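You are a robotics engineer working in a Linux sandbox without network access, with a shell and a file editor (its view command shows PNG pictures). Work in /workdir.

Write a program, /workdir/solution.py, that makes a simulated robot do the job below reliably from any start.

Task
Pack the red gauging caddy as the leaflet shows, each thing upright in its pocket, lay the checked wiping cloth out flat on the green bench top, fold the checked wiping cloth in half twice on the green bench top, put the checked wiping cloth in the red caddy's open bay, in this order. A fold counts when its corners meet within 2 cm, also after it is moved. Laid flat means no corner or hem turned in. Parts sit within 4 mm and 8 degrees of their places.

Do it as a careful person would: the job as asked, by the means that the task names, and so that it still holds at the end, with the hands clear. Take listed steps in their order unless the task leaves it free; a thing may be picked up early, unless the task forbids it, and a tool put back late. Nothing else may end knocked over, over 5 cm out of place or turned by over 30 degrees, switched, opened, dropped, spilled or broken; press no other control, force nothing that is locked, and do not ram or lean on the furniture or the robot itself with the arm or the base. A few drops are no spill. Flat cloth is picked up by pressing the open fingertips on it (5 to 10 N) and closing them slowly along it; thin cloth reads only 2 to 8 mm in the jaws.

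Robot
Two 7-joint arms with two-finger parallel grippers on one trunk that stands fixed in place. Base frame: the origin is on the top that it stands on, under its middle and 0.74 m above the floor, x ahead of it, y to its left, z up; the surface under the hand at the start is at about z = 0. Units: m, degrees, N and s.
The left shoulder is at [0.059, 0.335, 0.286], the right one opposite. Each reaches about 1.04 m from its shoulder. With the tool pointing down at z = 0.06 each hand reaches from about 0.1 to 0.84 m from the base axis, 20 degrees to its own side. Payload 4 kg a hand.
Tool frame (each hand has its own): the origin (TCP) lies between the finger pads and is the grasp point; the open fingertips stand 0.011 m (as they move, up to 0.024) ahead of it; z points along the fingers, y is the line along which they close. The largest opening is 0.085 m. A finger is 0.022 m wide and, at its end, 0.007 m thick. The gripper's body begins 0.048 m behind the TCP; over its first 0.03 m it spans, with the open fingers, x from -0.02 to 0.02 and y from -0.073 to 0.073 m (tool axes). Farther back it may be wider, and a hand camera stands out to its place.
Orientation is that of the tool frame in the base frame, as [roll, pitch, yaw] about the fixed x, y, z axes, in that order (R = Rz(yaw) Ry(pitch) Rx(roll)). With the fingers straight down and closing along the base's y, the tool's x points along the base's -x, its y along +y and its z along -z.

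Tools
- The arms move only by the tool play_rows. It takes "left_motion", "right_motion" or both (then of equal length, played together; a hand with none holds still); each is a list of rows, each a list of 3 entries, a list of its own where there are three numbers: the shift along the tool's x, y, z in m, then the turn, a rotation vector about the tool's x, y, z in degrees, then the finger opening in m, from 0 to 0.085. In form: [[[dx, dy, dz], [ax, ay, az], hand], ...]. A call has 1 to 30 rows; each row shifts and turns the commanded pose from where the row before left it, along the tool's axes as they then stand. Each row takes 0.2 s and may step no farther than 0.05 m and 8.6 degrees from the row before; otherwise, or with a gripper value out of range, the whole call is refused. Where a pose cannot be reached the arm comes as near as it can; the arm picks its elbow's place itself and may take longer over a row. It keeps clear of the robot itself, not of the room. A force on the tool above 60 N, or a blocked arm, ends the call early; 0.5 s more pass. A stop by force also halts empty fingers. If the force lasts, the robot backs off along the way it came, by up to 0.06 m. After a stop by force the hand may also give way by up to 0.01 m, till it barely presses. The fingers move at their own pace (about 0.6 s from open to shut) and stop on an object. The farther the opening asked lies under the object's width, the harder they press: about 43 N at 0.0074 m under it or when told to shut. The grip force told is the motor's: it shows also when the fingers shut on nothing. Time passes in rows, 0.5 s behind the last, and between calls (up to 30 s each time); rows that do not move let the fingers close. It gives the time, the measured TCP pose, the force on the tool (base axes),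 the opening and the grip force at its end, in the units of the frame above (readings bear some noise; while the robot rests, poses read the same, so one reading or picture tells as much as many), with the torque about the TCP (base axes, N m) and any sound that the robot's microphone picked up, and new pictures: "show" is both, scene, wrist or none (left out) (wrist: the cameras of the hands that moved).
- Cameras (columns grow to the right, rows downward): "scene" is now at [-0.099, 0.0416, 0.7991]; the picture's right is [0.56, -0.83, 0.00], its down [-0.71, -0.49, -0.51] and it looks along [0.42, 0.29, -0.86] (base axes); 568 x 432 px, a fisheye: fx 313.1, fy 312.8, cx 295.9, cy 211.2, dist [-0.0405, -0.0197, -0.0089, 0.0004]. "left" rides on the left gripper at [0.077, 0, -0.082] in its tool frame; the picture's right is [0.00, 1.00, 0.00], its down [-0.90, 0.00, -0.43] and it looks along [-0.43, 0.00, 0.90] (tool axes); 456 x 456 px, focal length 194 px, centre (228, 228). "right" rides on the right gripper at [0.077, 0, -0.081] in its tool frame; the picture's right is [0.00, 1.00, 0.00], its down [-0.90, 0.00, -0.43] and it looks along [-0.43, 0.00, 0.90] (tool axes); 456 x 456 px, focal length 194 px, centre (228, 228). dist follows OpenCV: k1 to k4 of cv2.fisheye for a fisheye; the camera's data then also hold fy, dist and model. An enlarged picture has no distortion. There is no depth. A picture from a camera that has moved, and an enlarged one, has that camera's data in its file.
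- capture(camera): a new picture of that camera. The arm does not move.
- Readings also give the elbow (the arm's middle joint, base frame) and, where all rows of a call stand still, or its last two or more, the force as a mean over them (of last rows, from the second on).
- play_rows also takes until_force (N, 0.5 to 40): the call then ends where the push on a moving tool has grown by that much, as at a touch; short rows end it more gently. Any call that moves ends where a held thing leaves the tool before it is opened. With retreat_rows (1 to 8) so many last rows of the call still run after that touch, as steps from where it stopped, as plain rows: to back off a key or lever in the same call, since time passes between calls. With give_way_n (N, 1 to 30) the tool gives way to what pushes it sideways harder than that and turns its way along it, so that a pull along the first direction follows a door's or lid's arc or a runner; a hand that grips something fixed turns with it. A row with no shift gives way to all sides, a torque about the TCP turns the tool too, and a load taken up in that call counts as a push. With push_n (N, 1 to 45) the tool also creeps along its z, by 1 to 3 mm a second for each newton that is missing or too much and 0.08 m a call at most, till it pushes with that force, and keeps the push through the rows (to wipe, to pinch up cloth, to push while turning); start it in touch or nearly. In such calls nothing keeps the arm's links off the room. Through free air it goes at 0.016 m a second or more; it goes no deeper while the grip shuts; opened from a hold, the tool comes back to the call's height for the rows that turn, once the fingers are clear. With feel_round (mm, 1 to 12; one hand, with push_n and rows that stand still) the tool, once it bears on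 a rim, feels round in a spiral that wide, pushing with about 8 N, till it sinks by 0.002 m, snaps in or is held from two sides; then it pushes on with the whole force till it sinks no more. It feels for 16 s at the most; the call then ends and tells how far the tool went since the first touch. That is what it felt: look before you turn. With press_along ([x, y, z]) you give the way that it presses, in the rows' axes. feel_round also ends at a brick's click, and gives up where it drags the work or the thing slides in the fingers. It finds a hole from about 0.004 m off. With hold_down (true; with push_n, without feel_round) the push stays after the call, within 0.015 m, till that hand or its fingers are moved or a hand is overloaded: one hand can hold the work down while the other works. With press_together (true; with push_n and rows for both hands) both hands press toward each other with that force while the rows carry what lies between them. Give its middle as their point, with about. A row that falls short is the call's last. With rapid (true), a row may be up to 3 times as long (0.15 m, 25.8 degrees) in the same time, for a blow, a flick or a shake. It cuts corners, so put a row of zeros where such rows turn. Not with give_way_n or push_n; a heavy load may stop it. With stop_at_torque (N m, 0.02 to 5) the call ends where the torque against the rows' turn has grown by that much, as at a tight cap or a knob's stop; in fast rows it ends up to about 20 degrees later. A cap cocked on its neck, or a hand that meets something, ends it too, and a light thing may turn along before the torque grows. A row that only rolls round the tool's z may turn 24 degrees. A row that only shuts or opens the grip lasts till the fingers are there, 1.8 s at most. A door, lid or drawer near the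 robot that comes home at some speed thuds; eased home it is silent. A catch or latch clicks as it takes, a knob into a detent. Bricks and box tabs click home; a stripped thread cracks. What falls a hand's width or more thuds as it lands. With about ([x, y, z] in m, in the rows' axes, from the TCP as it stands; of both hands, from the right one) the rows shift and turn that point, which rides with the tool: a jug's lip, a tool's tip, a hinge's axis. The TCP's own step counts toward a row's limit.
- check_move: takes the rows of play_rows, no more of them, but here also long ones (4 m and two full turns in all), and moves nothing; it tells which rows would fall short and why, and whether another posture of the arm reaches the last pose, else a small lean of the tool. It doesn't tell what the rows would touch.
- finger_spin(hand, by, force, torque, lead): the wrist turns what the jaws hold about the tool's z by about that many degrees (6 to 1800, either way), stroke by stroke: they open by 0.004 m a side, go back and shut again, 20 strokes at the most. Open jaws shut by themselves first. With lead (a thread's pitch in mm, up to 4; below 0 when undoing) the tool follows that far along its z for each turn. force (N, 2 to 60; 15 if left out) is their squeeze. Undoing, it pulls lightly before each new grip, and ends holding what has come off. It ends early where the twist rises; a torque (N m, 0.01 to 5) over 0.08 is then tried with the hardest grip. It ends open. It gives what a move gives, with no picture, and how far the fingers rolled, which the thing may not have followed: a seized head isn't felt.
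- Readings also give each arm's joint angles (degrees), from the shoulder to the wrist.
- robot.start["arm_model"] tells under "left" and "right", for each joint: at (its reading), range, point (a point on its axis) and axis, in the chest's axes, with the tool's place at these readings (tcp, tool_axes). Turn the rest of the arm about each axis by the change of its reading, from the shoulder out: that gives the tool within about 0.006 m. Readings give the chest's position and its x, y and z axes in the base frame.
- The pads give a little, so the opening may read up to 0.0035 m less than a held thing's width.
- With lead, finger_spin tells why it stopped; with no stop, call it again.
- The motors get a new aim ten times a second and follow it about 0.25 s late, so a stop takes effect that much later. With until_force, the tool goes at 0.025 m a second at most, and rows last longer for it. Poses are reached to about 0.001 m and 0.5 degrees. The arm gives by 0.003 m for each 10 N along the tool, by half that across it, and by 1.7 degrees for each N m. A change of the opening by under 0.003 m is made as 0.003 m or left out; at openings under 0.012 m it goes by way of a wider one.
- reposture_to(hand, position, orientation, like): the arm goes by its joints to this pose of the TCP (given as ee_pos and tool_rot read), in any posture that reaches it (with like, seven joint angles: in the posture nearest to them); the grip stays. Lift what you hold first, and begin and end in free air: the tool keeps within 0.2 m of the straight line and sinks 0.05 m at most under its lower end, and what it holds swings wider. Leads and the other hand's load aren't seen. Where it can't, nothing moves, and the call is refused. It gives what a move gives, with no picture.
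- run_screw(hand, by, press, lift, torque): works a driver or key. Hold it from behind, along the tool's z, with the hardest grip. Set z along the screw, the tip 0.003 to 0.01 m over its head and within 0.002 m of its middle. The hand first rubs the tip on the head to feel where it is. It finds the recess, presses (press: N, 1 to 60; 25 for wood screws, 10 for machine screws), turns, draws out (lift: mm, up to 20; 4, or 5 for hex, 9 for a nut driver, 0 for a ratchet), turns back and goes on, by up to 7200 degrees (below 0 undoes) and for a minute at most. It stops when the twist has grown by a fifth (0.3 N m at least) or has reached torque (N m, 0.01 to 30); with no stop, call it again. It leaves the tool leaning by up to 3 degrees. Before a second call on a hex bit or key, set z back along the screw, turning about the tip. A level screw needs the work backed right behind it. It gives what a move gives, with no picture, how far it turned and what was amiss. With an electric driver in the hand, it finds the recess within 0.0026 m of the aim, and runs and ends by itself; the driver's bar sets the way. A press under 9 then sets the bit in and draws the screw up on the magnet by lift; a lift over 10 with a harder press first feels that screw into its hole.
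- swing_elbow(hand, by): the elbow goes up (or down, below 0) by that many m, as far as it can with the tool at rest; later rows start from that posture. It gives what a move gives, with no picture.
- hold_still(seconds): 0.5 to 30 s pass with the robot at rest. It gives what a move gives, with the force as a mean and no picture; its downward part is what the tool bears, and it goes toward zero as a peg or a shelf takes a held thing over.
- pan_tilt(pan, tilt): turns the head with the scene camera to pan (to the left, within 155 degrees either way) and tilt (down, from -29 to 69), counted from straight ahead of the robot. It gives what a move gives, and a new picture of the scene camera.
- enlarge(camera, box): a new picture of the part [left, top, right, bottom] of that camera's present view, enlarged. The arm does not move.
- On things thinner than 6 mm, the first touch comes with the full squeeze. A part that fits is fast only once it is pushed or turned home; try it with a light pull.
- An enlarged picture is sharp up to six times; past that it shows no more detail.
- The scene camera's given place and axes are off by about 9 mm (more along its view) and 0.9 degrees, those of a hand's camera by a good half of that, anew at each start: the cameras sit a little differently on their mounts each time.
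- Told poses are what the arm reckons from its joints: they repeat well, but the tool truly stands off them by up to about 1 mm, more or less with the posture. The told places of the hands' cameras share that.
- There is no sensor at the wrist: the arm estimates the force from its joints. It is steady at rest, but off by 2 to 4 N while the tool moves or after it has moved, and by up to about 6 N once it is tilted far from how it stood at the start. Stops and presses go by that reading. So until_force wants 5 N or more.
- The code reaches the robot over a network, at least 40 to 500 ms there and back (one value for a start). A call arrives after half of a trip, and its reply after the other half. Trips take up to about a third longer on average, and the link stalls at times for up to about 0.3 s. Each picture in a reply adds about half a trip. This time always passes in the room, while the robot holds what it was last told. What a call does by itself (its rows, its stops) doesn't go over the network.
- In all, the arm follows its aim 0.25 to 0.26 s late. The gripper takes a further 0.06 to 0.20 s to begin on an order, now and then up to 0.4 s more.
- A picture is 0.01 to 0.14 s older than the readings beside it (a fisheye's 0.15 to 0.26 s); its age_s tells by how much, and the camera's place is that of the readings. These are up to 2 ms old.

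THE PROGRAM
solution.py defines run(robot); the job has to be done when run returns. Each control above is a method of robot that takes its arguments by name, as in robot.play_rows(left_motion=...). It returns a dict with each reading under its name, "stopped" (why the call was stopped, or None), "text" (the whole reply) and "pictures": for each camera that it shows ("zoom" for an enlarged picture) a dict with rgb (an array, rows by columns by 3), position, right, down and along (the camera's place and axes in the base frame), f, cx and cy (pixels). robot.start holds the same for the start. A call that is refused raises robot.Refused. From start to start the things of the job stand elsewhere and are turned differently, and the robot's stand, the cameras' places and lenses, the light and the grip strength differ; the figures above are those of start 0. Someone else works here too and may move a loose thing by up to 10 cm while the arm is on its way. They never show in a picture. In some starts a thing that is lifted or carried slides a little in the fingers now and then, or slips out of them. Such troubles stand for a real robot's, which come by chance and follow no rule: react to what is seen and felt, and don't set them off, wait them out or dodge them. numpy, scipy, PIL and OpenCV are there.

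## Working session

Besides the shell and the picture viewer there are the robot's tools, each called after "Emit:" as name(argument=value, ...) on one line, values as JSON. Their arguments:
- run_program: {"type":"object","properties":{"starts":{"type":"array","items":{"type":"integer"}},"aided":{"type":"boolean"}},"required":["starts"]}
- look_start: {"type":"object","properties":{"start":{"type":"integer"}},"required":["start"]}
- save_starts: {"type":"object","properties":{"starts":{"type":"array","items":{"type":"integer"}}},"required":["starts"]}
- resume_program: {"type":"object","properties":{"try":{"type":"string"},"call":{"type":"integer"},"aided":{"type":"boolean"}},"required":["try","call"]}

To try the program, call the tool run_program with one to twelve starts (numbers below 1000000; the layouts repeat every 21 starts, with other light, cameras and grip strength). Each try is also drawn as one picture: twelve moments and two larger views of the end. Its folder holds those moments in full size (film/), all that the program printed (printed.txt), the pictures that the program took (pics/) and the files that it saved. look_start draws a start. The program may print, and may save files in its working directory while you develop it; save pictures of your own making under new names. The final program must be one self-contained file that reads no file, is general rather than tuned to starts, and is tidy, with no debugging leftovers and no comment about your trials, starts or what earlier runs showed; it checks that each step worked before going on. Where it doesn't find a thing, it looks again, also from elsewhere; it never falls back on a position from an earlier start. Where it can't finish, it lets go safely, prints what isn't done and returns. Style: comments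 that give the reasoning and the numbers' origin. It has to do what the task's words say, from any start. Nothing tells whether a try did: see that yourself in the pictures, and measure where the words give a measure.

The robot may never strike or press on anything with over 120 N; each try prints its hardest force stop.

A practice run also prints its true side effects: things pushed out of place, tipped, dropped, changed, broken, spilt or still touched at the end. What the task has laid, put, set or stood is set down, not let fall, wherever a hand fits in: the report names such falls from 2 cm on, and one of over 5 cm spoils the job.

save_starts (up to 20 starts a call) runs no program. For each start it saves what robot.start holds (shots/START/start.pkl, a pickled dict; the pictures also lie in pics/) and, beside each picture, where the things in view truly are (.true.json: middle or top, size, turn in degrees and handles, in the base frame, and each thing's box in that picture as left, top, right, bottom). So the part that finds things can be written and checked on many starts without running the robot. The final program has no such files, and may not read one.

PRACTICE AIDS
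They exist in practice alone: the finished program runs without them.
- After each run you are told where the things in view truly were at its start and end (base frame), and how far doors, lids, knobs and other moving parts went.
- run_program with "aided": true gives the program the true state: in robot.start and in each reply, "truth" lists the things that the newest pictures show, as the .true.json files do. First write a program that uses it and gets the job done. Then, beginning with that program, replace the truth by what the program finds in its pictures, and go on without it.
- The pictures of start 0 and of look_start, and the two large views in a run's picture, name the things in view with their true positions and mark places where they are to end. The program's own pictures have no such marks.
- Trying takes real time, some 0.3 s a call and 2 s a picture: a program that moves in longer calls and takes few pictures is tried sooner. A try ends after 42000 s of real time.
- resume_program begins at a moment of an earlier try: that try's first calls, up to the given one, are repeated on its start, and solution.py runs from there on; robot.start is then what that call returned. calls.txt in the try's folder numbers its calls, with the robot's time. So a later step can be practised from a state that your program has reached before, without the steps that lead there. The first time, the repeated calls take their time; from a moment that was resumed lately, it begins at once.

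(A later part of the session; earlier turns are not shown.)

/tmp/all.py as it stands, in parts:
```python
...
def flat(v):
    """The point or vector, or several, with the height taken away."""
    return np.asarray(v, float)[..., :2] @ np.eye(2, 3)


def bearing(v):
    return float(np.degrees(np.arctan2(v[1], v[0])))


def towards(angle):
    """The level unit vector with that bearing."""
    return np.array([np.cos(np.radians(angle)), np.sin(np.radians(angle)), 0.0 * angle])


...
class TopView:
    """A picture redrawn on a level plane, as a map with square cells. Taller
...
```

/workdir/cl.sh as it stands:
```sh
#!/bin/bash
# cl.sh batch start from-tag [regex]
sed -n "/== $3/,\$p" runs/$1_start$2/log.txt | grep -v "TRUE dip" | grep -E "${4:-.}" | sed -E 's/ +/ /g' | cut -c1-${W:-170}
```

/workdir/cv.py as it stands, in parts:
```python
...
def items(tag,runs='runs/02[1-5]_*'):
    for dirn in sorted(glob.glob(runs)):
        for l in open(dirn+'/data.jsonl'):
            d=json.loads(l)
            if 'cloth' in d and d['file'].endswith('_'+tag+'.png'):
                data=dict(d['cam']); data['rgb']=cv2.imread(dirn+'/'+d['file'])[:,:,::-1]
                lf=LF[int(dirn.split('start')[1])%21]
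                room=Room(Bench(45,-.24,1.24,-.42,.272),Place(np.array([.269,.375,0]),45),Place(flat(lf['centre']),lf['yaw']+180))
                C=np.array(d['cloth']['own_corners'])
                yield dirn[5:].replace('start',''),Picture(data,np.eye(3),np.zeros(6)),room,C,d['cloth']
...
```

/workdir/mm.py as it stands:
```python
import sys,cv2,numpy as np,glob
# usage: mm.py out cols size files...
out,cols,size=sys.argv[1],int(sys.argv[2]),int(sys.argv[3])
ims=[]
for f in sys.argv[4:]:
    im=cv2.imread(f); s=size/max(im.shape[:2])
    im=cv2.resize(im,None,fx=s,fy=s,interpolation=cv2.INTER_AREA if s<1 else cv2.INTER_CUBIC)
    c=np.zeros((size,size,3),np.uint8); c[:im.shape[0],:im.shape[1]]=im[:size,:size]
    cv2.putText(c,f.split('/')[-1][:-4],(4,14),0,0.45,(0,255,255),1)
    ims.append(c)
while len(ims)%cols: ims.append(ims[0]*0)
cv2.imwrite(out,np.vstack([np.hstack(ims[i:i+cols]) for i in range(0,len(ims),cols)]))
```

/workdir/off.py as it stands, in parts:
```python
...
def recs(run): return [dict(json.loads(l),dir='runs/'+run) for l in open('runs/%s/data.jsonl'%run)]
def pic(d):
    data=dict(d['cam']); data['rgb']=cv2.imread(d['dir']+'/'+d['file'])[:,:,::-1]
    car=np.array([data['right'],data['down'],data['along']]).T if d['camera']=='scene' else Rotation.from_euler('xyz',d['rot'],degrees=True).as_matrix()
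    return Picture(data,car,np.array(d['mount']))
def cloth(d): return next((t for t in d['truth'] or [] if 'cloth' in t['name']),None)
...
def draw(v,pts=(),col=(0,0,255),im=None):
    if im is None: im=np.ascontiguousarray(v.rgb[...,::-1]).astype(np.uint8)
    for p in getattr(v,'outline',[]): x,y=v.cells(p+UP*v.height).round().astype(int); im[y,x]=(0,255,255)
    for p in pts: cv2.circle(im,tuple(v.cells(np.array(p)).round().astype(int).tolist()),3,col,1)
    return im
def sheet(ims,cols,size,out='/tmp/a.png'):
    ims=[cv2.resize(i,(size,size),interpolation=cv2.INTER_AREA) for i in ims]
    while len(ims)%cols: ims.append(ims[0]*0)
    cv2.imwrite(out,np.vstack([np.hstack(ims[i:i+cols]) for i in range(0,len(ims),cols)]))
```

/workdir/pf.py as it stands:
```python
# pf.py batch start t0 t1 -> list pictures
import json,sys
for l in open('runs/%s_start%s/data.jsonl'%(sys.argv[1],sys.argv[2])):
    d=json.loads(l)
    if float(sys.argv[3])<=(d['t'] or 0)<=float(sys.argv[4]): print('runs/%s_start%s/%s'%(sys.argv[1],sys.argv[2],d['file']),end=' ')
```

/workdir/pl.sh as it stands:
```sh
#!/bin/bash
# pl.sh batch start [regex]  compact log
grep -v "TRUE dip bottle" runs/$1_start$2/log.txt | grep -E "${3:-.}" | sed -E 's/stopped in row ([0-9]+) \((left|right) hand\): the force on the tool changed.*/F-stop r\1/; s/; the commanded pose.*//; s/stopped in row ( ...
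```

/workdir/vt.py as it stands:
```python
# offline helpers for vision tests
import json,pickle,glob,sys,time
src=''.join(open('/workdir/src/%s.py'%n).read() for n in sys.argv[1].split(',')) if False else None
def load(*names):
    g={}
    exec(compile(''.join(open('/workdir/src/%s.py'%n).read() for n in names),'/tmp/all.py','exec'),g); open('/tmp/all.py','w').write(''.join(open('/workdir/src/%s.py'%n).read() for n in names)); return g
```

```bash
cd /workdir; for b in 021 022 023; do for f in runs/${b}_start*/log.txt; do echo "$b $(grep -E '^ *(M1 2|hang|  nip|nip)' $f | sed -E 's/ +/ /g; s/F \[.*//' | cut -c1-75 | tr '\n' '|')"; done; done | head -36; for s in 69 71 72 73 76 77 78; do echo "--$s"; ./cl.sh 028 $s fold_once 'CL both' | cut -d' ' -f5-18; done
```

```text
021  nip left w 38 touch 1.1 -> 2.9 | nip right w 38 touch 130.7 -> 0.0 |
021  nip left w 38 touch 1.3 -> 2.3 | nip right w 38 touch 1.8 -> 2.0 |hang abs 959,-17,14 959,-30,15 648,-82,6 649,-66,6|M1 2-1:8,-5,12 3-0:10,-3,3 0.52 0.017|hang max 113 | 0,0,220 8,-1,222 8,2,219 -71,61,168 | open 0.08 top 227|
021  nip left w 38 touch 1.5 -> 2.9 | nip right w 38 touch 1.0 -> 2.4 |hang abs 962,-18,13 950,-55,16 660,-105,13 650,-60,6|M1 2-1:10,-6,11 3-0:5,-7,3 0.52 0.017|hang max 92 | 0,0,193 13,-6,197 57,28,215 58,71,205 | open 0.08 top 221|
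021  nip left w 38 touch 0.6 -> 3.2 | nip right w 38 touch 1.3 -> 2.8 |hang abs 965,-13,14 958,-33,16 653,-98,10 654,-59,5|M1 2-1:9,-8,6 3-0:5,-5,3 0.52 0.017|hang max 53 | 0,0,226 8,-1,224 10,1,216 7,49,207 | open 0.07 top 226|
021  nip left w 38 touch 1.5 -> 2.9 | nip right w 38 touch 1.5 -> 2.9 |hang abs 962,-11,14 959,-40,16 654,-88,4 651,-68,3|M1 2-1:8,-3,11 3-0:7,-5,3 0.52 0.017|hang max 119 | 0,0,212 6,-2,212 10,10,209 -33,102,169 | open 0.10 top 225|
021  nip left w 38 touch 1.2 -> 2.4 | nip right w 38 touch 2.1 -> 2.4 |hang abs 962,-4,17 960,-23,16 652,-81,5 653,-54,4|M1 2-1:10,-8,11 3-0:7,-3,3 0.52 0.017|hang max 54 | 0,0,223 6,-1,224 4,3,217 6,50,209 | open 0.08 top 225|
021  nip left w 38 touch 0.7 -> 2.3 | nip right w 38 touch 1.2 -> 2.6 |hang abs 966,-20,14 960,-40,18 653,-93,7 653,-59,5|M1 2-1:5,-6,10 3-0:6,-7,3 0.52 0.018|hang max 46 | 0,0,225 7,8,226 8,8,217 1,44,211 | open 0.07 top 226|
021  nip left w 38 touch 2.0 -> 3.2 | nip right w 38 touch 1.8 -> 2.4 |hang abs 969,-9,26 963,-49,38 665,-107,9 661,-74,4|M1 2-1:6,-12,10 3-0:21,-11,2 0.54 0.019|hang max 37 | 0,0,219 8,16,230 15,9,223 6,37,220 | open 0.07 top 232|
021  nip left w 38 touch 0.7 -> 2.5 | nip right w 38 touch 0.5 -> 2.5 |hang abs 965,-9,14 957,-40,20 658,-102,6 655,-70,4|M1 2-1:13,-6,8 3-0:10,-7,3 0.53 0.018|hang max 35 | 0,0,217 13,17,225 13,16,219 8,33,209 | open 0.07 top 226|
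021  nip left w 38 touch 1.5 -> 2.3 | nip right w 38 touch 1.9 -> 2.3 |hang abs 968,-23,14 960,-35,15 650,-91,10 656,-57,10|M1 2-1:8,-8,11 3-0:7,-8,3 0.53 0.016|hang max 31 | 0,0,224 6,3,225 8,1,215 3,25,207 | open 0.07 top 225|
021  nip left w 38 touch 1.2 -> 2.9 | nip right w 38 touch 1.4 -> 2.4 |hang abs 964,-13,12 959,-30,14 652,-95,7 654,-67,5|M1 2-1:14,-7,12 3-0:8,-8,3 0.53 0.017|hang max 27 | 0,0,219 9,9,223 11,9,221 6,25,209 | open 0.07 top 225|
021  nip left w 38 touch 1.6 -> 2.5 | nip right w 38 touch 1.6 -> 2.8 |hang abs 962,-3,14 957,-21,13 653,-88,4 651,-49,3|M1 2-1:6,-5,12 3-0:8,-5,3 0.52 0.018|hang max 112 | 0,0,204 4,-1,206 21,14,207 -4,109,191 | open 0.09 top 222|
022  nip left w 38 touch 1.1 -> 2.9 | nip right w 38 touch 1.8 -> 2.0 |hang abs 961,1,15 961,-25,16 652,-85,5 655,-62,6|M1 2-1:6,-7,11 3-0:8,-4,3 0.53 0.017|hang max 17 | 0,0,234 8,0,229 17,-3,231 9,8,226 | open 0.10 top 234|
022  nip left w 38 touch 1.3 -> 2.3 | nip right w 38 touch 1.5 -> 2.3 |hang abs 963,-8,15 960,-23,15 656,-102,10 655,-67,7|M1 2-1:5,-7,8 3-0:8,-5,3 0.53 0.017|hang max 17 | 0,0,226 6,4,230 9,6,224 0,16,220 | open 0.07 top 231|
022 
022 
022  nip left w 38 touch 1.6 -> 2.9 | nip right w 38 touch 1.9 -> 2.4 |hang abs 961,1,14 955,-25,14 645,-79,6 651,-57,6|M1 2-1:6,-8,11 3-0:6,-12,3 0.53 0.017|hang max 20 | 0,0,229 2,8,227 5,8,223 -5,16,218 | open 0.10 top 229|
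022 
022  nip left w 38 touch 0.7 -> 2.6 | nip right w 38 touch 1.4 -> 2.6 |hang abs 961,-4,16 960,-31,16 655,-85,6 653,-47,7|M1 2-1:10,-5,10 3-0:9,-2,3 0.53 0.017|hang max 15 | 0,0,223 9,-1,227 13,0,230 8,8,220 | open 0.12 top 230|
022  nip left w 38 touch 1.5 -> 2.4 | nip right w 38 touch 1.7 -> 2.4 |hang abs 966,-13,12 955,-46,15 652,-95,4 654,-69,2|M1 2-1:9,-7,10 3-0:9,-9,2 0.53 0.016|hang max 24 | 0,0,224 4,4,231 4,6,227 -1,23,219 | open 0.07 top 231|
022  nip left w 38 touch 1.1 -> 2.8 | nip right w 38 touch 0.4 -> 2.5 |hang abs 963,-1,13 952,-16,14 648,-91,11 650,-59,9|M1 2-1:20,-25,13 3-0:5,-10,3 0.51 0.018|hang max 80 | 0,0,225 -3,10,225 21,4,232 -39,33,187 | open 0.09 top 232|
022  nip left w 38 touch 1.3 -> 2.3 | nip right w 38 touch 1.7 -> 2.8 |hang abs 957,-8,16 960,-41,17 660,-105,14 653,-59,9|M1 2-1:8,-5,11 3-0:10,-3,3 0.53 0.017|hang max 17 | 0,0,224 8,2,232 11,1,226 4,8,217 | open 0.09 top 232|
022  nip left w 38 touch 1.0 -> 2.9 | nip right w 38 touch 1.6 -> 2.9 |hang abs 960,-6,14 958,-32,15 665,-107,11 653,-67,4|M1 2-1:10,-3,12 3-0:9,-2,3 0.52 0.018|hang max 25 | 0,0,220 6,9,227 15,4,229 11,23,217 | open 0.07 top 229|
022  nip left w 38 touch 1.2 -> 2.8 | nip right w 38 touch 1.7 -> 2.5 |hang abs 960,-1,16 960,-25,14 653,-92,4 656,-76,11|M1 2-1:21,-7,7 3-0:15,-5,1 0.53 0.016|hang max 29 | 0,0,224 6,12,234 14,20,209 6,13,211 | open 0.11 top 235|
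023  nip left w 38 touch 0.6 -> 3.5 | nip right w 38 touch 1.4 -> 1.9 |hang abs 958,-4,17 945,-32,17 655,-92,8 656,-41,12|M1 2-1:22,-3,9 3-0:13,-5,2 0.53 0.028|hang max 28 | 0,0,54 -3,17,40 -1,18,44 -11,26,52 | open 0.07 top 212|
023  nip left w 38 touch 0.7 -> 3.2 | nip right w 38 touch 1.4 -> 2.4 |hang abs 959,-6,16 960,-42,20 660,-108,9 654,-71,4|M1 2-1:5,-5,12 3-0:5,-3,3 0.52 0.017|hang max 35 | 0,0,42 -11,2,31 -13,-11,12 -19,13,27 | open 0.08 top 198|
023  nip left w 38 touch 0.7 -> 3.6 | nip right w 38 touch 1.6 -> 2.3 |hang abs 960,-15,16 964,-47,25 655,-88,8 655,-57,10|M1 2-1:8,-2,10 3-0:1,2,3 0.52 0.017|hang max 43 | 0,0,33 -23,11,21 -23,18,28 -30,30,35 | open 0.10 top 196|
023  nip left w 38 touch 0.4 -> 4.8 | nip right w 38 touch 1.6 -> 2.3 |hang abs 960,-17,17 962,-40,20 664,-117,12 672,-99,11|M1 2-1:9,-5,11 3-0:12,1,3 0.53 0.018|hang max 60 | 0,0,81 -16,18,57 -18,4,39 -45,23,48 | open 0.08 top 215|
023  nip left w 38 touch 1.4 -> 3.2 | nip right w 38 touch 1.4 -> 2.5 |hang abs 961,-11,15 962,-34,16 653,-96,8 656,-78,6|M1 2-1:3,-5,11 3-0:6,-2,3 0.52 0.017|hang max 24 | 0,0,52 -5,12,41 -6,13,43 -12,21,50 | open 0.07 top 209|
023  nip left w 38 touch 0.7 -> 3.6 | nip right w 38 touch 1.8 -> 2.4 |hang abs 960,-8,17 963,-30,22 658,-91,8 653,-55,9|M1 2-1:5,-4,10 3-0:2,1,3 0.52 0.017|hang max 66 | 0,0,51 11,33,30 12,33,37 10,64,35 | open 0.08 top 199|
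023  nip left w 38 touch 0.4 -> 3.6 | nip right w 38 touch 2.0 -> 2.4 |hang abs 955,5,19 962,-38,26 658,-91,7 658,-76,8|M1 2-1:9,-5,10 3-0:9,1,3 0.52 0.016|hang max 56 | 0,0,55 13,18,42 -1,11,21 -11,45,24 | open 0.09 top 198|
023  nip left w 38 touch 0.7 -> 3.5 | nip right w 38 touch 2.2 -> 2.9 |hang abs 959,-10,16 958,-39,16 657,-101,6 655,-64,6|M1 2-1:7,-7,12 3-0:12,-3,3 0.53 0.017|hang max 28 | 0,0,42 13,10,36 4,-3,18 2,21,33 | open 0.08 top 198|
023  nip left w 38 touch 0.7 -> 2.4 | nip right w 38 touch 1.1 -> 2.4 |hang abs 958,-22,17 959,-40,19 661,-108,16 653,-81,12|M1 2-1:6,-3,11 3-0:11,-1,3 0.52 0.017|hang max 38 | 0,0,49 8,18,44 8,9,28 -2,37,43 | open 0.08 top 204|
023  nip left w 38 touch 1.3 -> 3.2 | nip right w 38 touch 1.4 -> 2.3 |hang abs 961,-1,16 960,-30,20 660,-95,7 654,-56,6|M1 2-1:8,-4,12 3-0:7,-3,3 0.52 0.018|hang max 30 | 0,0,52 -6,18,41 -6,18,43 -17,24,49 | open 0.08 top 207|
023  nip left w 38 touch 1.6 -> 2.8 | nip right w 38 touch 1.4 -> 2.3 |hang abs 954,-5,16 955,-16,13 663,-104,14 665,-82,12|M1 2-1:12,1,16 3-0:9,4,3 0.52 0.017|hang max 32 | 0,0,45 3,16,35 12,22,39 -6,31,40 | open 0.08 top 198|
023  nip left w 38 touch 1.7 -> 2.7 | nip right w 38 touch 2.0 -> 2.5 |hang abs 967,-16,15 962,-41,15 658,-94,5 656,-68,3|M1 2-1:4,-6,11 3-0:7,-5,3 0.52 0.017|hang max 38 | 0,0,45 13,23,44 -2,29,23 8,36,38 | open 0.08 top 208|
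--69
2-1 -7,-23 3-0 -8,-40 len 311 957,-1,16 651,-61,7 648,-85,9 955,-42,21 open 0.13 top 0.17
2-1 -4,-17 3-0 -4,-10 len 318 950,30,1 635,-17,1 634,-35,10 948,20,3 open 0.5 top 0.031
2-1 -3,-18 3-0 -4,-10 len 318 950,29,1 635,-17,1 635,-35,10 948,18,3 open 0.51 top 0.031
--71
2-1 0,-48 3-0 -12,-16 len 306 962,-4,16 653,-51,8 663,-98,14 954,-22,19 open 0.15 top 0.17
2-1 -4,-14 3-0 -4,-10 len 318 957,33,1 646,-29,1 644,-43,9 955,22,3 open 0.51 top 0.025
2-1 -3,-13 3-0 -5,-11 len 316 957,31,1 646,-30,1 646,-43,11 955,20,2 open 0.53 top 0.019
--72
2-1 -0,-30 3-0 -9,-32 len 309 959,-3,15 649,-49,4 653,-79,4 955,-35,17 open 0.12 top 0.168
2-1 -3,-18 3-0 -2,-10 len 319 951,28,1 635,-17,1 635,-35,9 950,17,3 open 0.51 top 0.023
2-1 -2,-18 3-0 -2,-10 len 318 951,26,1 636,-19,1 636,-37,9 950,16,3 open 0.52 top 0.026
--73
2-1 -2,-26 3-0 -15,-32 len 308 956,3,17 650,-66,4 653,-92,13 948,-32,21 open 0.14 top 0.171
2-1 -10,-1 3-0 -8,-16 len 317 955,58,1 648,-20,1 639,-23,11 950,41,2 open 0.52 top 0.027
2-1 -9,-1 3-0 -7,-16 len 317 955,58,1 648,-21,1 640,-23,12 951,40,2 open 0.53 top 0.029
--76
2-1 1,-44 3-0 -1,-42 len 309 955,3,15 650,-52,6 659,-95,9 961,-39,27 open 0.13 top 0.171
2-1 -3,-12 3-0 0,-6 len 318 950,43,1 639,-15,1 638,-27,9 951,37,3 open 0.51 top 0.026
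2-1 -2,-12 3-0 1,-7 len 317 949,42,1 639,-16,1 639,-28,10 951,36,3 open 0.52 top 0.018
--77
2-1 0,-36 3-0 -10,-36 len 305 950,15,15 647,-54,11 655,-90,12 948,-23,24 open 0.14 top 0.17
2-1 -6,-12 3-0 -13,-1 len 313 952,54,1 643,-12,1 639,-25,10 940,50,3 open 0.51 top 0.028
2-1 -6,-13 3-0 -6,-6 len 316 952,54,1 643,-13,1 641,-27,11 948,47,3 open 0.53 top 0.027
--78
2-1 -11,-40 3-0 -9,-29 len 310 955,1,17 649,-42,8 645,-83,11 951,-29,19 open 0.15 top 0.17
2-1 -6,-16 3-0 -5,-12 len 320 951,35,1 636,-20,1 634,-37,1 948,22,2 open 0.52 top 0.026
2-1 -5,-17 3-0 -4,-11 len 319 950,33,1 636,-20,1 634,-37,1 948,21,2 open 0.53 top 0.027
```

View /workdir/runs/028_start76/film.png

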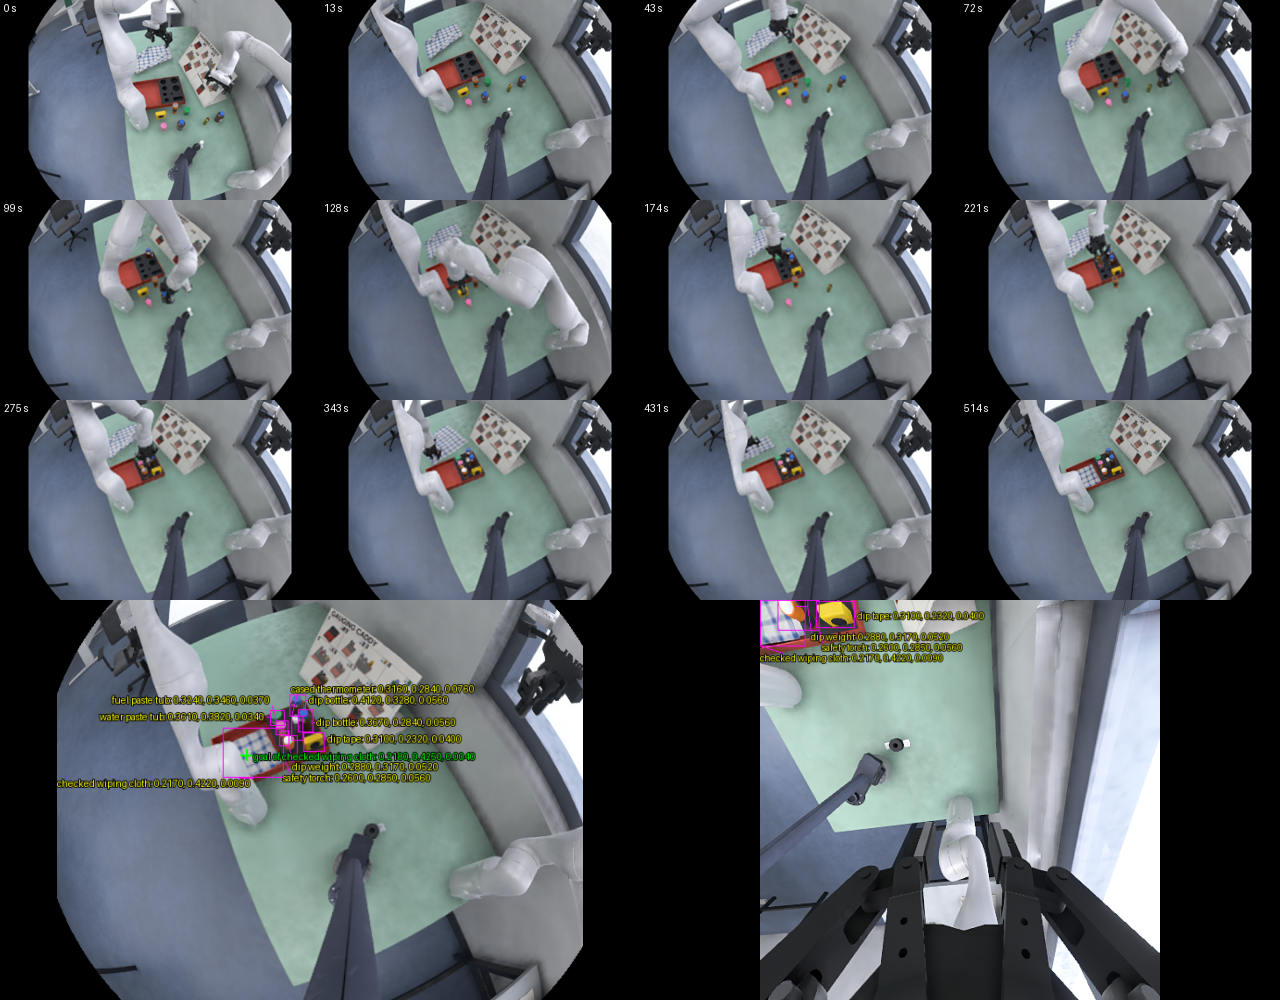

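```bash
cd /workdir; grep -n -A9 "^def nip" lib*.py e1[3-6].py | cut -c1-260 | head -40; grep -n -A3 "^def at_tip" lib*.py | cut -c1-200; grep -A20 "^def mountain1" e15.py | cut -c1-260; grep -A8 "^def go2" lib*.py | cut -c1-220; grep -h "M0" runs/024*/log.txt runs/025*/log.txt | head -14
```

```text
lib3.py:19:def nip(b,h,p,R,w,force=6,z0=0.04):
lib3.py-20-    p=flat(p); b.go(h,[(at_tip(p+Z*z0,R,w),R,w),(at_tip(p+Z*0.009,R,w),R,w)]); f0=b.last[h+'_ft_force'][2]
lib3.py-21-    b.go(h,[(at_tip(p-Z*0.006,R,w),R,w)],until_force=5.0); q=b.pose(h)[0]; z=q[2]-at_tip(p,R,w)[2]; f1=b.last[h+'_ft_force'][2]
lib3.py-22-    ws=list(np.arange(w-0.009,0.011,-0.009))+[0]
lib3.py-23-    r=b.last=b.r.play_rows(**{h+'_motion':[[[0,0,0],[0,0,0],w]]*2+[[[0,0,0],[0,0,0],float(x)] for x in ws]},push_n=force,press_along=(R.T@-Z).tolist()); b.g[h]=0
lib3.py-24-    log('  nip',h,'w %.0f touch %.1f F %.1f %.1f %.1f moved %s -> %.1f'%(w*1000,z*1000,f0,f1,r[h+'_ft_force'][2],mm((b.pose(h)[0]-q)@BM.T),r[h+'_grip_width']*1000),r['stopped'] or '')
lib3.py-25-    return r[h+'_grip_width']
lib3.py-26-def flapA(b,hf,over_,slack):
lib3.py-27-    k=2
lib3.py-28-    for a,c2,w in[(12,14,32),(12,12,30),(14,16,36),(10,16,32)]:
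--
lib5.py:3:def nip(b,h,p,R,w,force=6,z0=0.04,end=0.0):
lib5.py-4-    p=flat(p); b.go(h,[(at_tip(p+Z*z0,R,w),R,w),(at_tip(p+Z*0.009,R,w),R,w)])
lib5.py-5-    b.go(h,[(at_tip(p-Z*0.006,R,w),R,w)],until_force=5.0); q=b.pose(h)[0]; z=q[2]-at_tip(p,R,w)[2]
lib5.py-6-    ws=list(np.arange(w-0.009,max(0.011,end+0.003),-0.009))+[end]
lib5.py-7-    r=b.last=b.r.play_rows(**{h+'_motion':[[[0,0,0],[0,0,0],w]]*2+[[[0,0,0],[0,0,0],float(x)] for x in ws]},push_n=force,press_along=(R.T@-Z).tolist()); b.g[h]=end
lib5.py-8-    log('  nip',h,'w %.0f touch %.1f -> %.1f'%(w*1000,z*1000,r[h+'_grip_width']*1000),r['stopped'] or '')
lib5.py-9-    return r[h+'_grip_width']
lib5.py-10-def mountain1(b,w,lean,drift):
lib5.py-11-    C=corners(b.last); m,th=square(C); e=dirn(th); d=np.cross(Z,e)
lib5.py-12-    pl,pr=m+e*(L/2-0.014),m-e*(L/2-0.016); RL,RR=ori(th+180),ori(th+180,-e*lean)
lib3.py:16:def at_tip(t,R,w=0.0):
lib3.py-17-    """TCP that puts the lowest edge of the fingertips at height t[2]"""
lib3.py-18-    return t-R[:,2]*tip(w)+Z*0.011*abs(R[2,0])
lib3.py-19-def nip(b,h,p,R,w,force=6,z0=0.04):
def mountain1(b,w,shift):
    C=corners(b.last); m,th=square(C); e=dirn(th); d=np.cross(Z,e); m=m-d*shift
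    pl,pr=m+e*(L/2-0.014),m-e*(L/2-0.016); span=L-0.032
    def hands(p,th,z,lean):
        e=dirn(th); RL,RR=ori(th+180,-e*18),ori(th+180,-e*lean); return (at_tip(p+e*span+Z*z,RL),RL),(at_tip(p+Z*z,RR),RR)
    lean=next(a for a in range(38,60) if wdist('right',*hands(pr,th,0,a)[1])<0.703)
    (_,RL),(_,RR)=hands(pr,th,0,lean); log('  M1 pr',mm(pr@BM.T),'lean',lean); need(lean<49,'reach')
    need(nip(b,'left',pl,RL,w)>0.0012,'left pinch')
    b.go('right',[(at_tip(pr-d*0.05-e*0.04+Z*0.16,RR),RR,w),(at_tip(pr-e*0.01+Z*0.08,RR),RR,w)]); need(nip(b,'right',pr,RR,w)>0.0012,'right pinch')
    p1=uv(0.64,0.066); th1=55; d1=dirn(th1+90)
    def both(path,g=0.0,**k):
        W=[hands(pr+(p1-pr)*f+d1*s,th+(th1-th)*f,z,lean+(42-lean)*f) for s,z,f in path]; go2(b,[(*x[0],g) for x in W],[(*x[1],g) for x in W],**k)
    both([(-0.01,0.04,0),(-0.06,0.11,.5),(-0.11,0.155,1),(-0.135,0.155,1)]); absl(b,'hang')
    both([(-0.13,0.14,1),(-0.09,0.12,1),(-0.04,0.08,1),(0.01,0.035,1),(0.03,0.008,1)],step=0.012); offs(b,'M0',[(2,1),(3,0)],-d1)
    both([(0.03,0.008,1)]*4+[(0.03,0.06,1)],0.04); offs(b,'M1',[(2,1),(3,0)],-d1)
    RR=b.pose('right')[1]; b.go('right',[(at_tip(p1-d1*0.02-e*0.05+Z*0.17,RR),RR,0)]); b.go('right',[(uv(0.30,-0.08,0.22),b.Rspy,0)]); b.cam=b.r.capture(camera='right')['pictures']['right']
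    C=corners(b.last); need(np.linalg.norm(C[0]-C[3])<0.05 and np.linalg.norm(C[1]-C[2])<0.05,'fold 1')
def stow6(b,e,d,over,path):
    C=corners(b.last); need(np.linalg.norm(C[:,None]-C[None],axis=2).max()<0.07,'fold 2'); m=flat(C.mean(0))+d*0.080-e*0.077
    a=wrap(az(V)-az(-e)); u0=0.735
    M=uv(u0,EDGE+over-0.077); slide2(b,m,d,[(M,a)],z0=0.05); spread(b,'slid'); absl(b,'slid'); top(b,'over')
lib3.py:def go2(b,wl,wr,step=0.02,**k):
lib3.py-    P={h:b.pose(h) for h in('left','right')}; out={'left':[],'right':[]}
lib3.py-    for a,c in zip(wl,wr):
lib3.py-        W={'left':a,'right':c}
lib3.py-        n=max(1,*[int(np.ceil(max(np.linalg.norm(W[h][0]-P[h][0])/step,Rot.from_matrix(P[h][1].T@W[h][1]).magnitude()/np.radians(8)))) for h in W])
lib3.py-        for h in W:
lib3.py-            (p,R),(q,Q,g)=P[h],W[h]; rv=Rot.from_matrix(R.T@Q).as_rotvec()/n; b.g[h]=g
lib3.py-            for i in range(n): out[h].append([(R.T@(q-p)/n).tolist(),np.degrees(rv).tolist(),float(g)]); R=R@Rot.from_rotvec(rv).as_matrix()
lib3.py-            P[h]=(q,Q)
M0 2-1:36,-5,11 3-0:35,-3,3 0.45 0.025
M0 2-1:8,15,15 3-0:-3,17,4 0.47 0.027
M0 2-1:0,-22,13 3-0:3,-15,3 0.5 0.02
M0 2-1:42,21,7 3-0:-31,17,3 0.51 0.02
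M0 2-1:-16,-5,8 3-0:-15,-2,4 0.44 0.029
M0 2-1:5,-4,13 3-0:1,-1,3 0.51 0.024
M0 2-1:10,-3,11 3-0:8,1,3 0.51 0.023
M0 2-1:21,-5,8 3-0:18,-5,2 0.53 0.027
M0 2-1:-3,-69,9 3-0:260,152,2 0.55 0.055
M0 2-1:7,-5,9 3-0:6,-2,3 0.51 0.026
M0 2-1:18,-66,16 3-0:278,108,2 0.57 0.052
M0 2-1:35,-23,6 3-0:8,-1,3 0.52 0.024
M0 2-1:39,-22,10 3-0:50,-20,1 0.57 0.025
M0 2-1:19,-3,9 3-0:8,-1,3 0.51 0.025
```

```bash
cd /workdir; cat > /tmp/h2.py <<'E'
import sys; sys.path.insert(0,'/workdir')
from off import *
import cv
ims=[]
for n,p,rm,C,t in list(cv.items('strip','runs/023_*'))[:4]:
    yaw=bearing(C[0]+C[3]-C[1]-C[2]); m=flat(C.mean(0))+towards(yaw+90)*.08; v=TopView(p,m,.2,.001); im=draw(v,C)
    im=cv2.warpAffine(im,cv2.getRotationMatrix2D((200,200),yaw,1),(400,400))[80:320]; cv2.putText(im,'%s %s'%(n,t['top_z']),(4,14),0,.5,(0,255,255)); ims.append(im)
for s in (69,71,72,73,76,77,78):
    d=[d for d in recs('028_start%d'%s) if d['tag']=='fold_once' and 'Z' in d['file']][-1]; t=cloth(d); C=np.array(t['own_corners'])
    yaw=bearing(C[0]+C[3]-C[1]-C[2]); m=flat(C.mean(0))+towards(yaw+90)*.08; v=TopView(pic(d),m,.2,.001); im=draw(v,C)
    im=cv2.warpAffine(im,cv2.getRotationMatrix2D((200,200),yaw,1),(400,400))[80:320]; cv2.putText(im,'%s %s'%(s,t['top_z']),(4,14),0,.5,(0,255,255)); ims.append(im)
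ims.append(ims[0]*0)
cv2.imwrite('/tmp/a.png',np.vstack([np.hstack(ims[i:i+4]) for i in range(0,12,4)]))
E
python /tmp/h2.py
```

```text
(no output)
```

View /tmp/a.png

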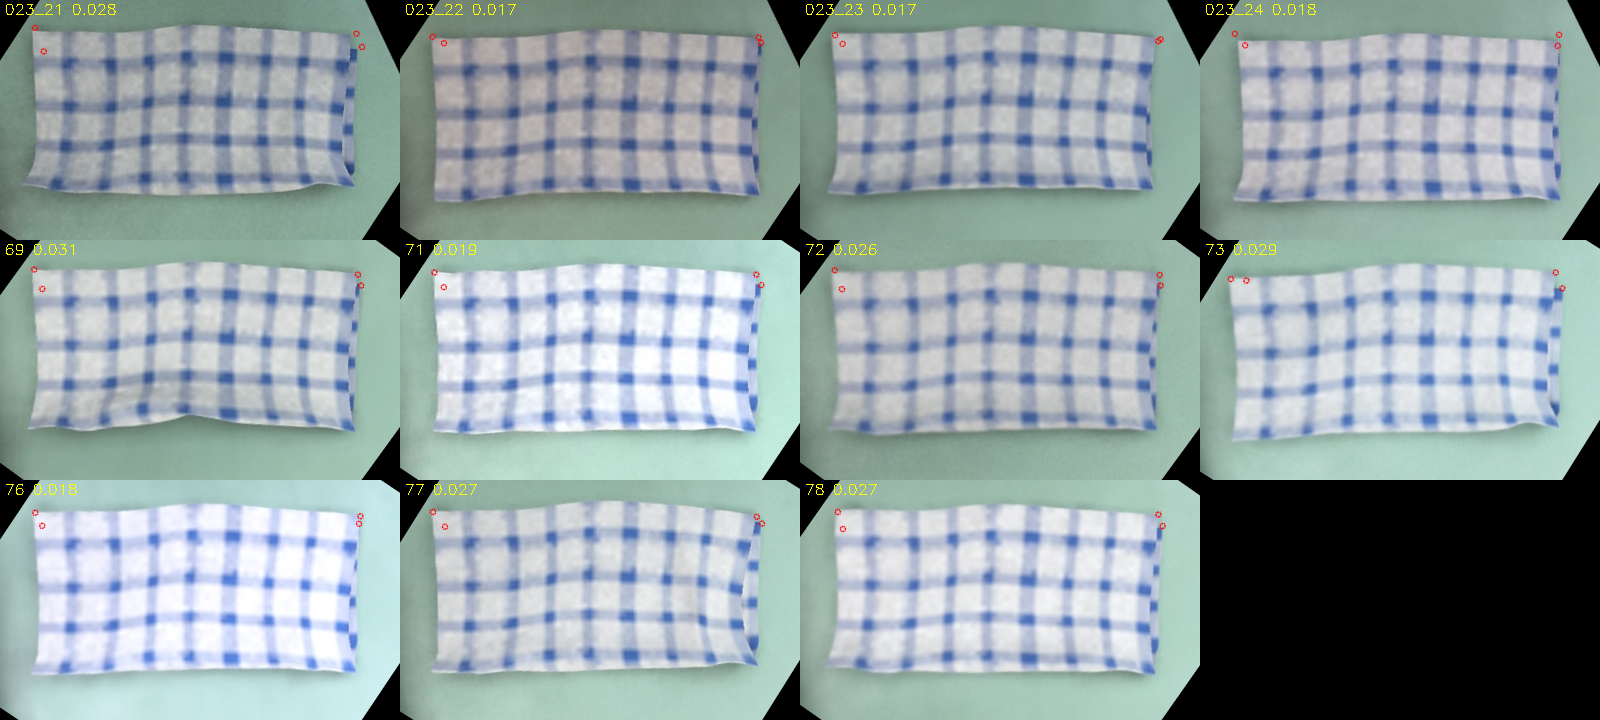

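```bash
cd /workdir; python mm.py /tmp/a.png 4 400 runs/028_start75/p{236,255,261,267,275}_leftZ.png runs/028_start70/p{256,265,320}_leftZ.png; W=130 ./cl.sh 028 75 spread "#|SHORT|NEAR" | grep -v see | head -3;  for s in 69 71 72 73 76 77 78; do echo "--$s"; W=130 ./cl.sh 028 $s spread "CL (turn|brush)|flaps|pinch left.*0 w" | cut -d' ' -f2- | head -9 | grep -v "reach 21" | tr '\n' '|'; done
```

```text
330.4 #231 left 516.5,647.9,12.1 w 85.1 F [1.8 2. 2.3] stopped in row 1 (left hand): the force on the tool changed by as much
341.8 #239 left 572.0,630.3,25.5 w 31.7 F [0.7 0.8 0.5] stopped in row 1 (left hand): the force on the tool changed by as much
345.3 NEAR left leaflet 1
--69
pinch left 847,38,0 w 2.9|CL turned 784,145,2 588,196,1 665,-108,11 969,-24,1 open 0.89 top 0.026|flaps ['reach 171 err -1.3,-4.7']|CL brushed 887,269,4 588,198,1 665,-108,11 968,-25,1 open 0.98 top 0.012|flaps []|pinch left 922,145,0 w 4.3|--71
pinch left 842,35,0 w 2.0|CL turned 781,132,2 590,203,1 639,-107,14 945,-58,1 open 0.9 top 0.026|flaps ['reach 170 err -1.8,-4.5']|CL brushed 899,245,1 594,206,1 640,-105,14 945,-59,1 open 0.97 top 0.014|flaps []|pinch left 930,111,0 w 2.3|--72
pinch left 848,35,0 w 2.3|CL turned 784,139,3 588,184,1 672,-118,10 973,-24,1 open 0.9 top 0.025|flaps ['reach 171 err -1.8,-3.9']|CL brushed 889,264,1 592,187,1 673,-117,10 973,-27,1 open 0.97 top 0.011|flaps []|pinch left 918,153,0 w 2.3|--73
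pinch left 848,34,0 w 2.4|CL turned 786,141,2 590,194,1 665,-112,15 967,-33,1 open 0.9 top 0.026|flaps ['reach 169 err -0.2,-4.5']|CL brushed 892,262,3 591,195,1 666,-112,15 967,-35,1 open 0.98 top 0.015|flaps []|pinch left 923,142,0 w 3.3|pinch left 935,125,0 w 3.3|--76
pinch left 848,39,0 w 2.4|CL turned 782,146,2 585,187,1 674,-114,10 973,-16,1 open 0.9 top 0.026|flaps ['reach 171 err 0.4,-5.0']|CL brushed 885,272,1 587,191,1 674,-112,10 973,-17,1 open 0.98 top 0.011|flaps []|pinch left 918,156,0 w 2.7|--77
pinch left 846,34,0 w 2.2|CL turned 782,139,4 590,197,1 655,-109,16 956,-41,1 open 0.89 top 0.025|flaps ['reach 169 err -3.7,-4.7']|CL brushed 894,258,2 593,199,1 654,-108,16 956,-42,1 open 0.97 top 0.016|flaps []|pinch left 923,133,0 w 2.2|--78
pinch left 847,37,0 w 1.7|CL turned 785,137,2 592,199,1 649,-110,1 960,-42,1 open 0.9 top 0.026|flaps ['reach 169 err -3.5,-3.7']|CL brushed 893,268,1 595,204,1 655,-105,1 963,-35,1 open 0.98 top 0.009|flaps []|pinch left 921,135,0 w 4.3|
```

View /tmp/a.png

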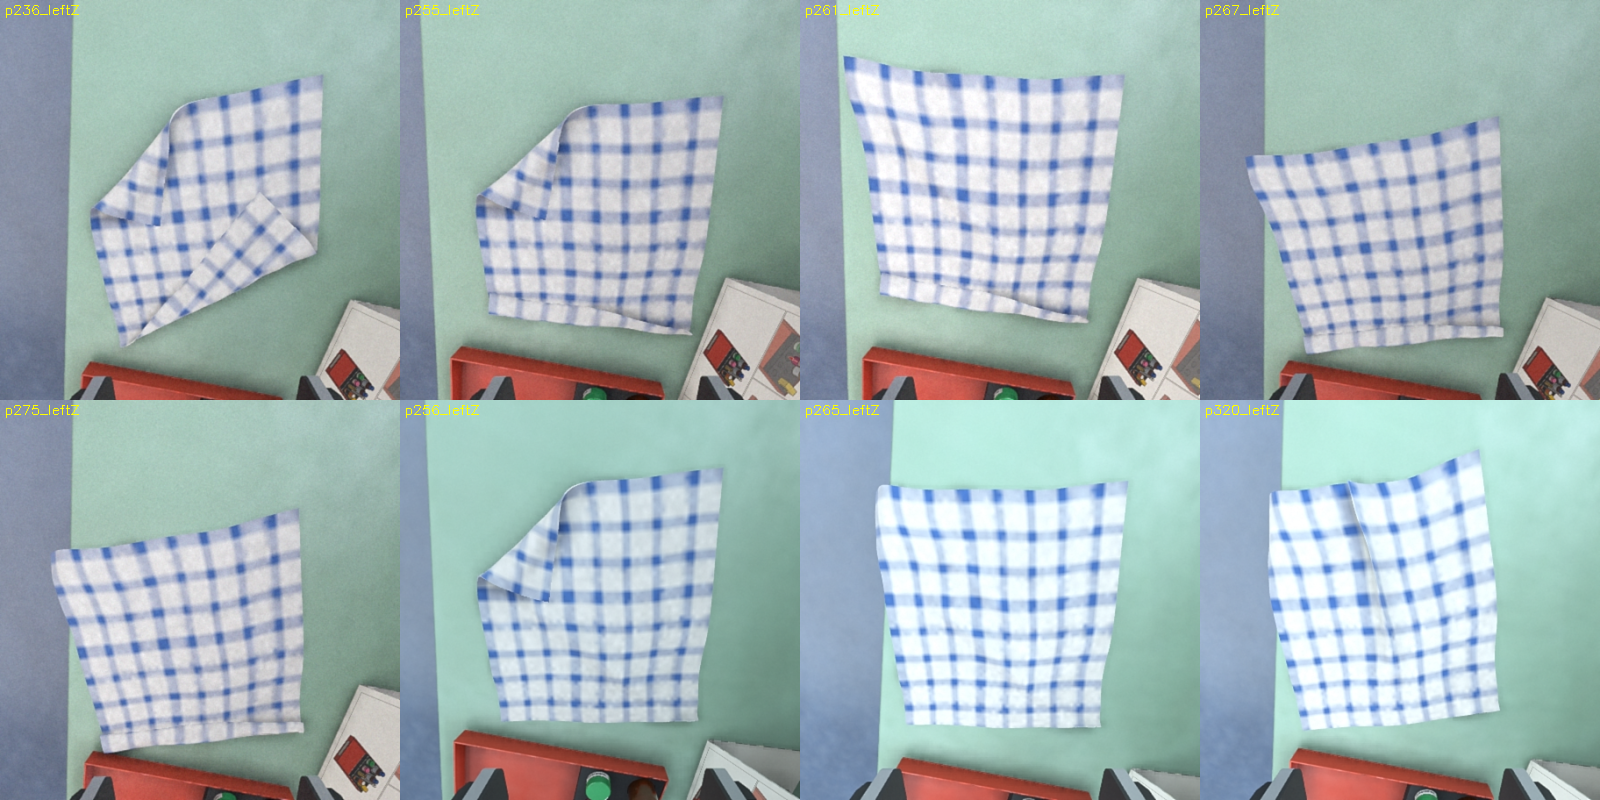

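```bash
cd /workdir; W=150 ./pl.sh 028 50 | awk '$1<79' | tail -7; sed -n '28,46p' runs/028_start50/calls.txt | tr '\n' ';'; echo; for s in 69 71 72 76 77 78; do ./cl.sh 028 $s fold_again "rect" | cut -d' ' -f5- | tr '\n' '|'; echo; done; grep -h NEAR runs/028*/log.txt | awk '{print $3,$4,$5,$6,$7}' | sort | uniq -c; python mm.py /tmp/a.png 4 380 $(python pf.py 028 43 20 75 | tr ' ' '\n' | grep left | head -12)
```

```text
 0.0 VAR 8 0.028 (0.03, 0.008)
 74.0 TRUE bottle tilt 29 248.0,-78.0,52.0
 74.0 #40 left 221.5,-89.5,173.0 w 36.8 F [ 0.3 -0.6 0.2] r6: the held thing left the tool; the comman
 74.9 TRUE bottle tilt 90 287.0,-80.0,23.0
 76.3 TRUE bottle tilt 90 287.0,-82.0,23.0
 78.3 TRUE bottle tilt 90 287.0,-82.0,23.0
 78.3 SHORT left -0.1,0.3,-50.2 [48.6, 25.5, -30.2, 90.0, 13.9, 68.1, -6.1]
28 53.3 s capture;29 53.6 s enlarge;30 54.2 s enlarge;31 56.0 s check_move;32 63.5 s play_rows;33 65.0 s play_rows;34 65.2 s capture;35 65.6 s enlarge;36 66.0 s check_move;37 67.3 s play_rows;38 70.6 s play_rows;39 72.2 s play_rows;40 74.0 s play_rows;41 74.9 s play_rows;42 76.3 s play_rows;43 78.3 s play_rows;44 79.2 s play_rows;45 80.1 s play_rows;46 80.3 s capture;
9.2 true in rect 165,-61 -153,-56 -156,-74 161,-71|91.6 true in rect 141,-64 -151,-65 -154,-82 152,-74|90.0 true in rect -67,-68 -59,-67 -63,-84 -86,-74|182.0 true in rect -67,-67 -63,-62 -67,-75 -89,-70|
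10.4 true in rect 165,-60 -152,-64 -155,-77 160,-71|93.2 true in rect 143,-65 -151,-67 -154,-80 153,-76|95.0 true in rect -55,-71 -63,-66 -70,-79 -80,-80|181.2 true in rect -56,-72 -68,-64 -75,-74 -84,-75|
7.5 true in rect 166,-59 -152,-63 -154,-81 164,-70|91.9 true in rect 143,-63 -152,-67 -154,-84 151,-73|89.1 true in rect -55,-72 -64,-68 -65,-85 -86,-75|182.3 true in rect -57,-71 -69,-61 -72,-75 -92,-70|
9.8 true in rect 163,-61 -153,-66 -154,-78 164,-67|92.6 true in rect 144,-67 -151,-70 -153,-81 151,-73|91.8 true in rect -61,-66 -73,-70 -76,-80 -81,-73|182.4 true in rect -72,-65 -74,-66 -79,-75 -81,-70|
11.0 true in rect 167,-58 -150,-65 -155,-78 161,-64|93.2 true in rect 144,-66 -149,-69 -154,-81 155,-73|94.6 true in rect -59,-72 -62,-69 -70,-81 -82,-79|181.8 true in rect -60,-72 -68,-64 -76,-75 -89,-73|
9.8 true in rect 164,-63 -154,-61 -159,-78 160,-75|92.8 true in rect 141,-65 -152,-63 -157,-80 152,-77|91.6 true in rect -63,-73 -68,-64 -74,-82 -83,-80|184.8 true in rect -58,-72 -72,-57 -76,-66 -88,-68|
      1 left caddy 6  
      1 left caddy 8  
      1 left leaflet -4  
      3 left leaflet 1  
      1 left leaflet 2  
      1 left leaflet 3  
      2 left leaflet 6  
      2 left leaflet 7  
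```

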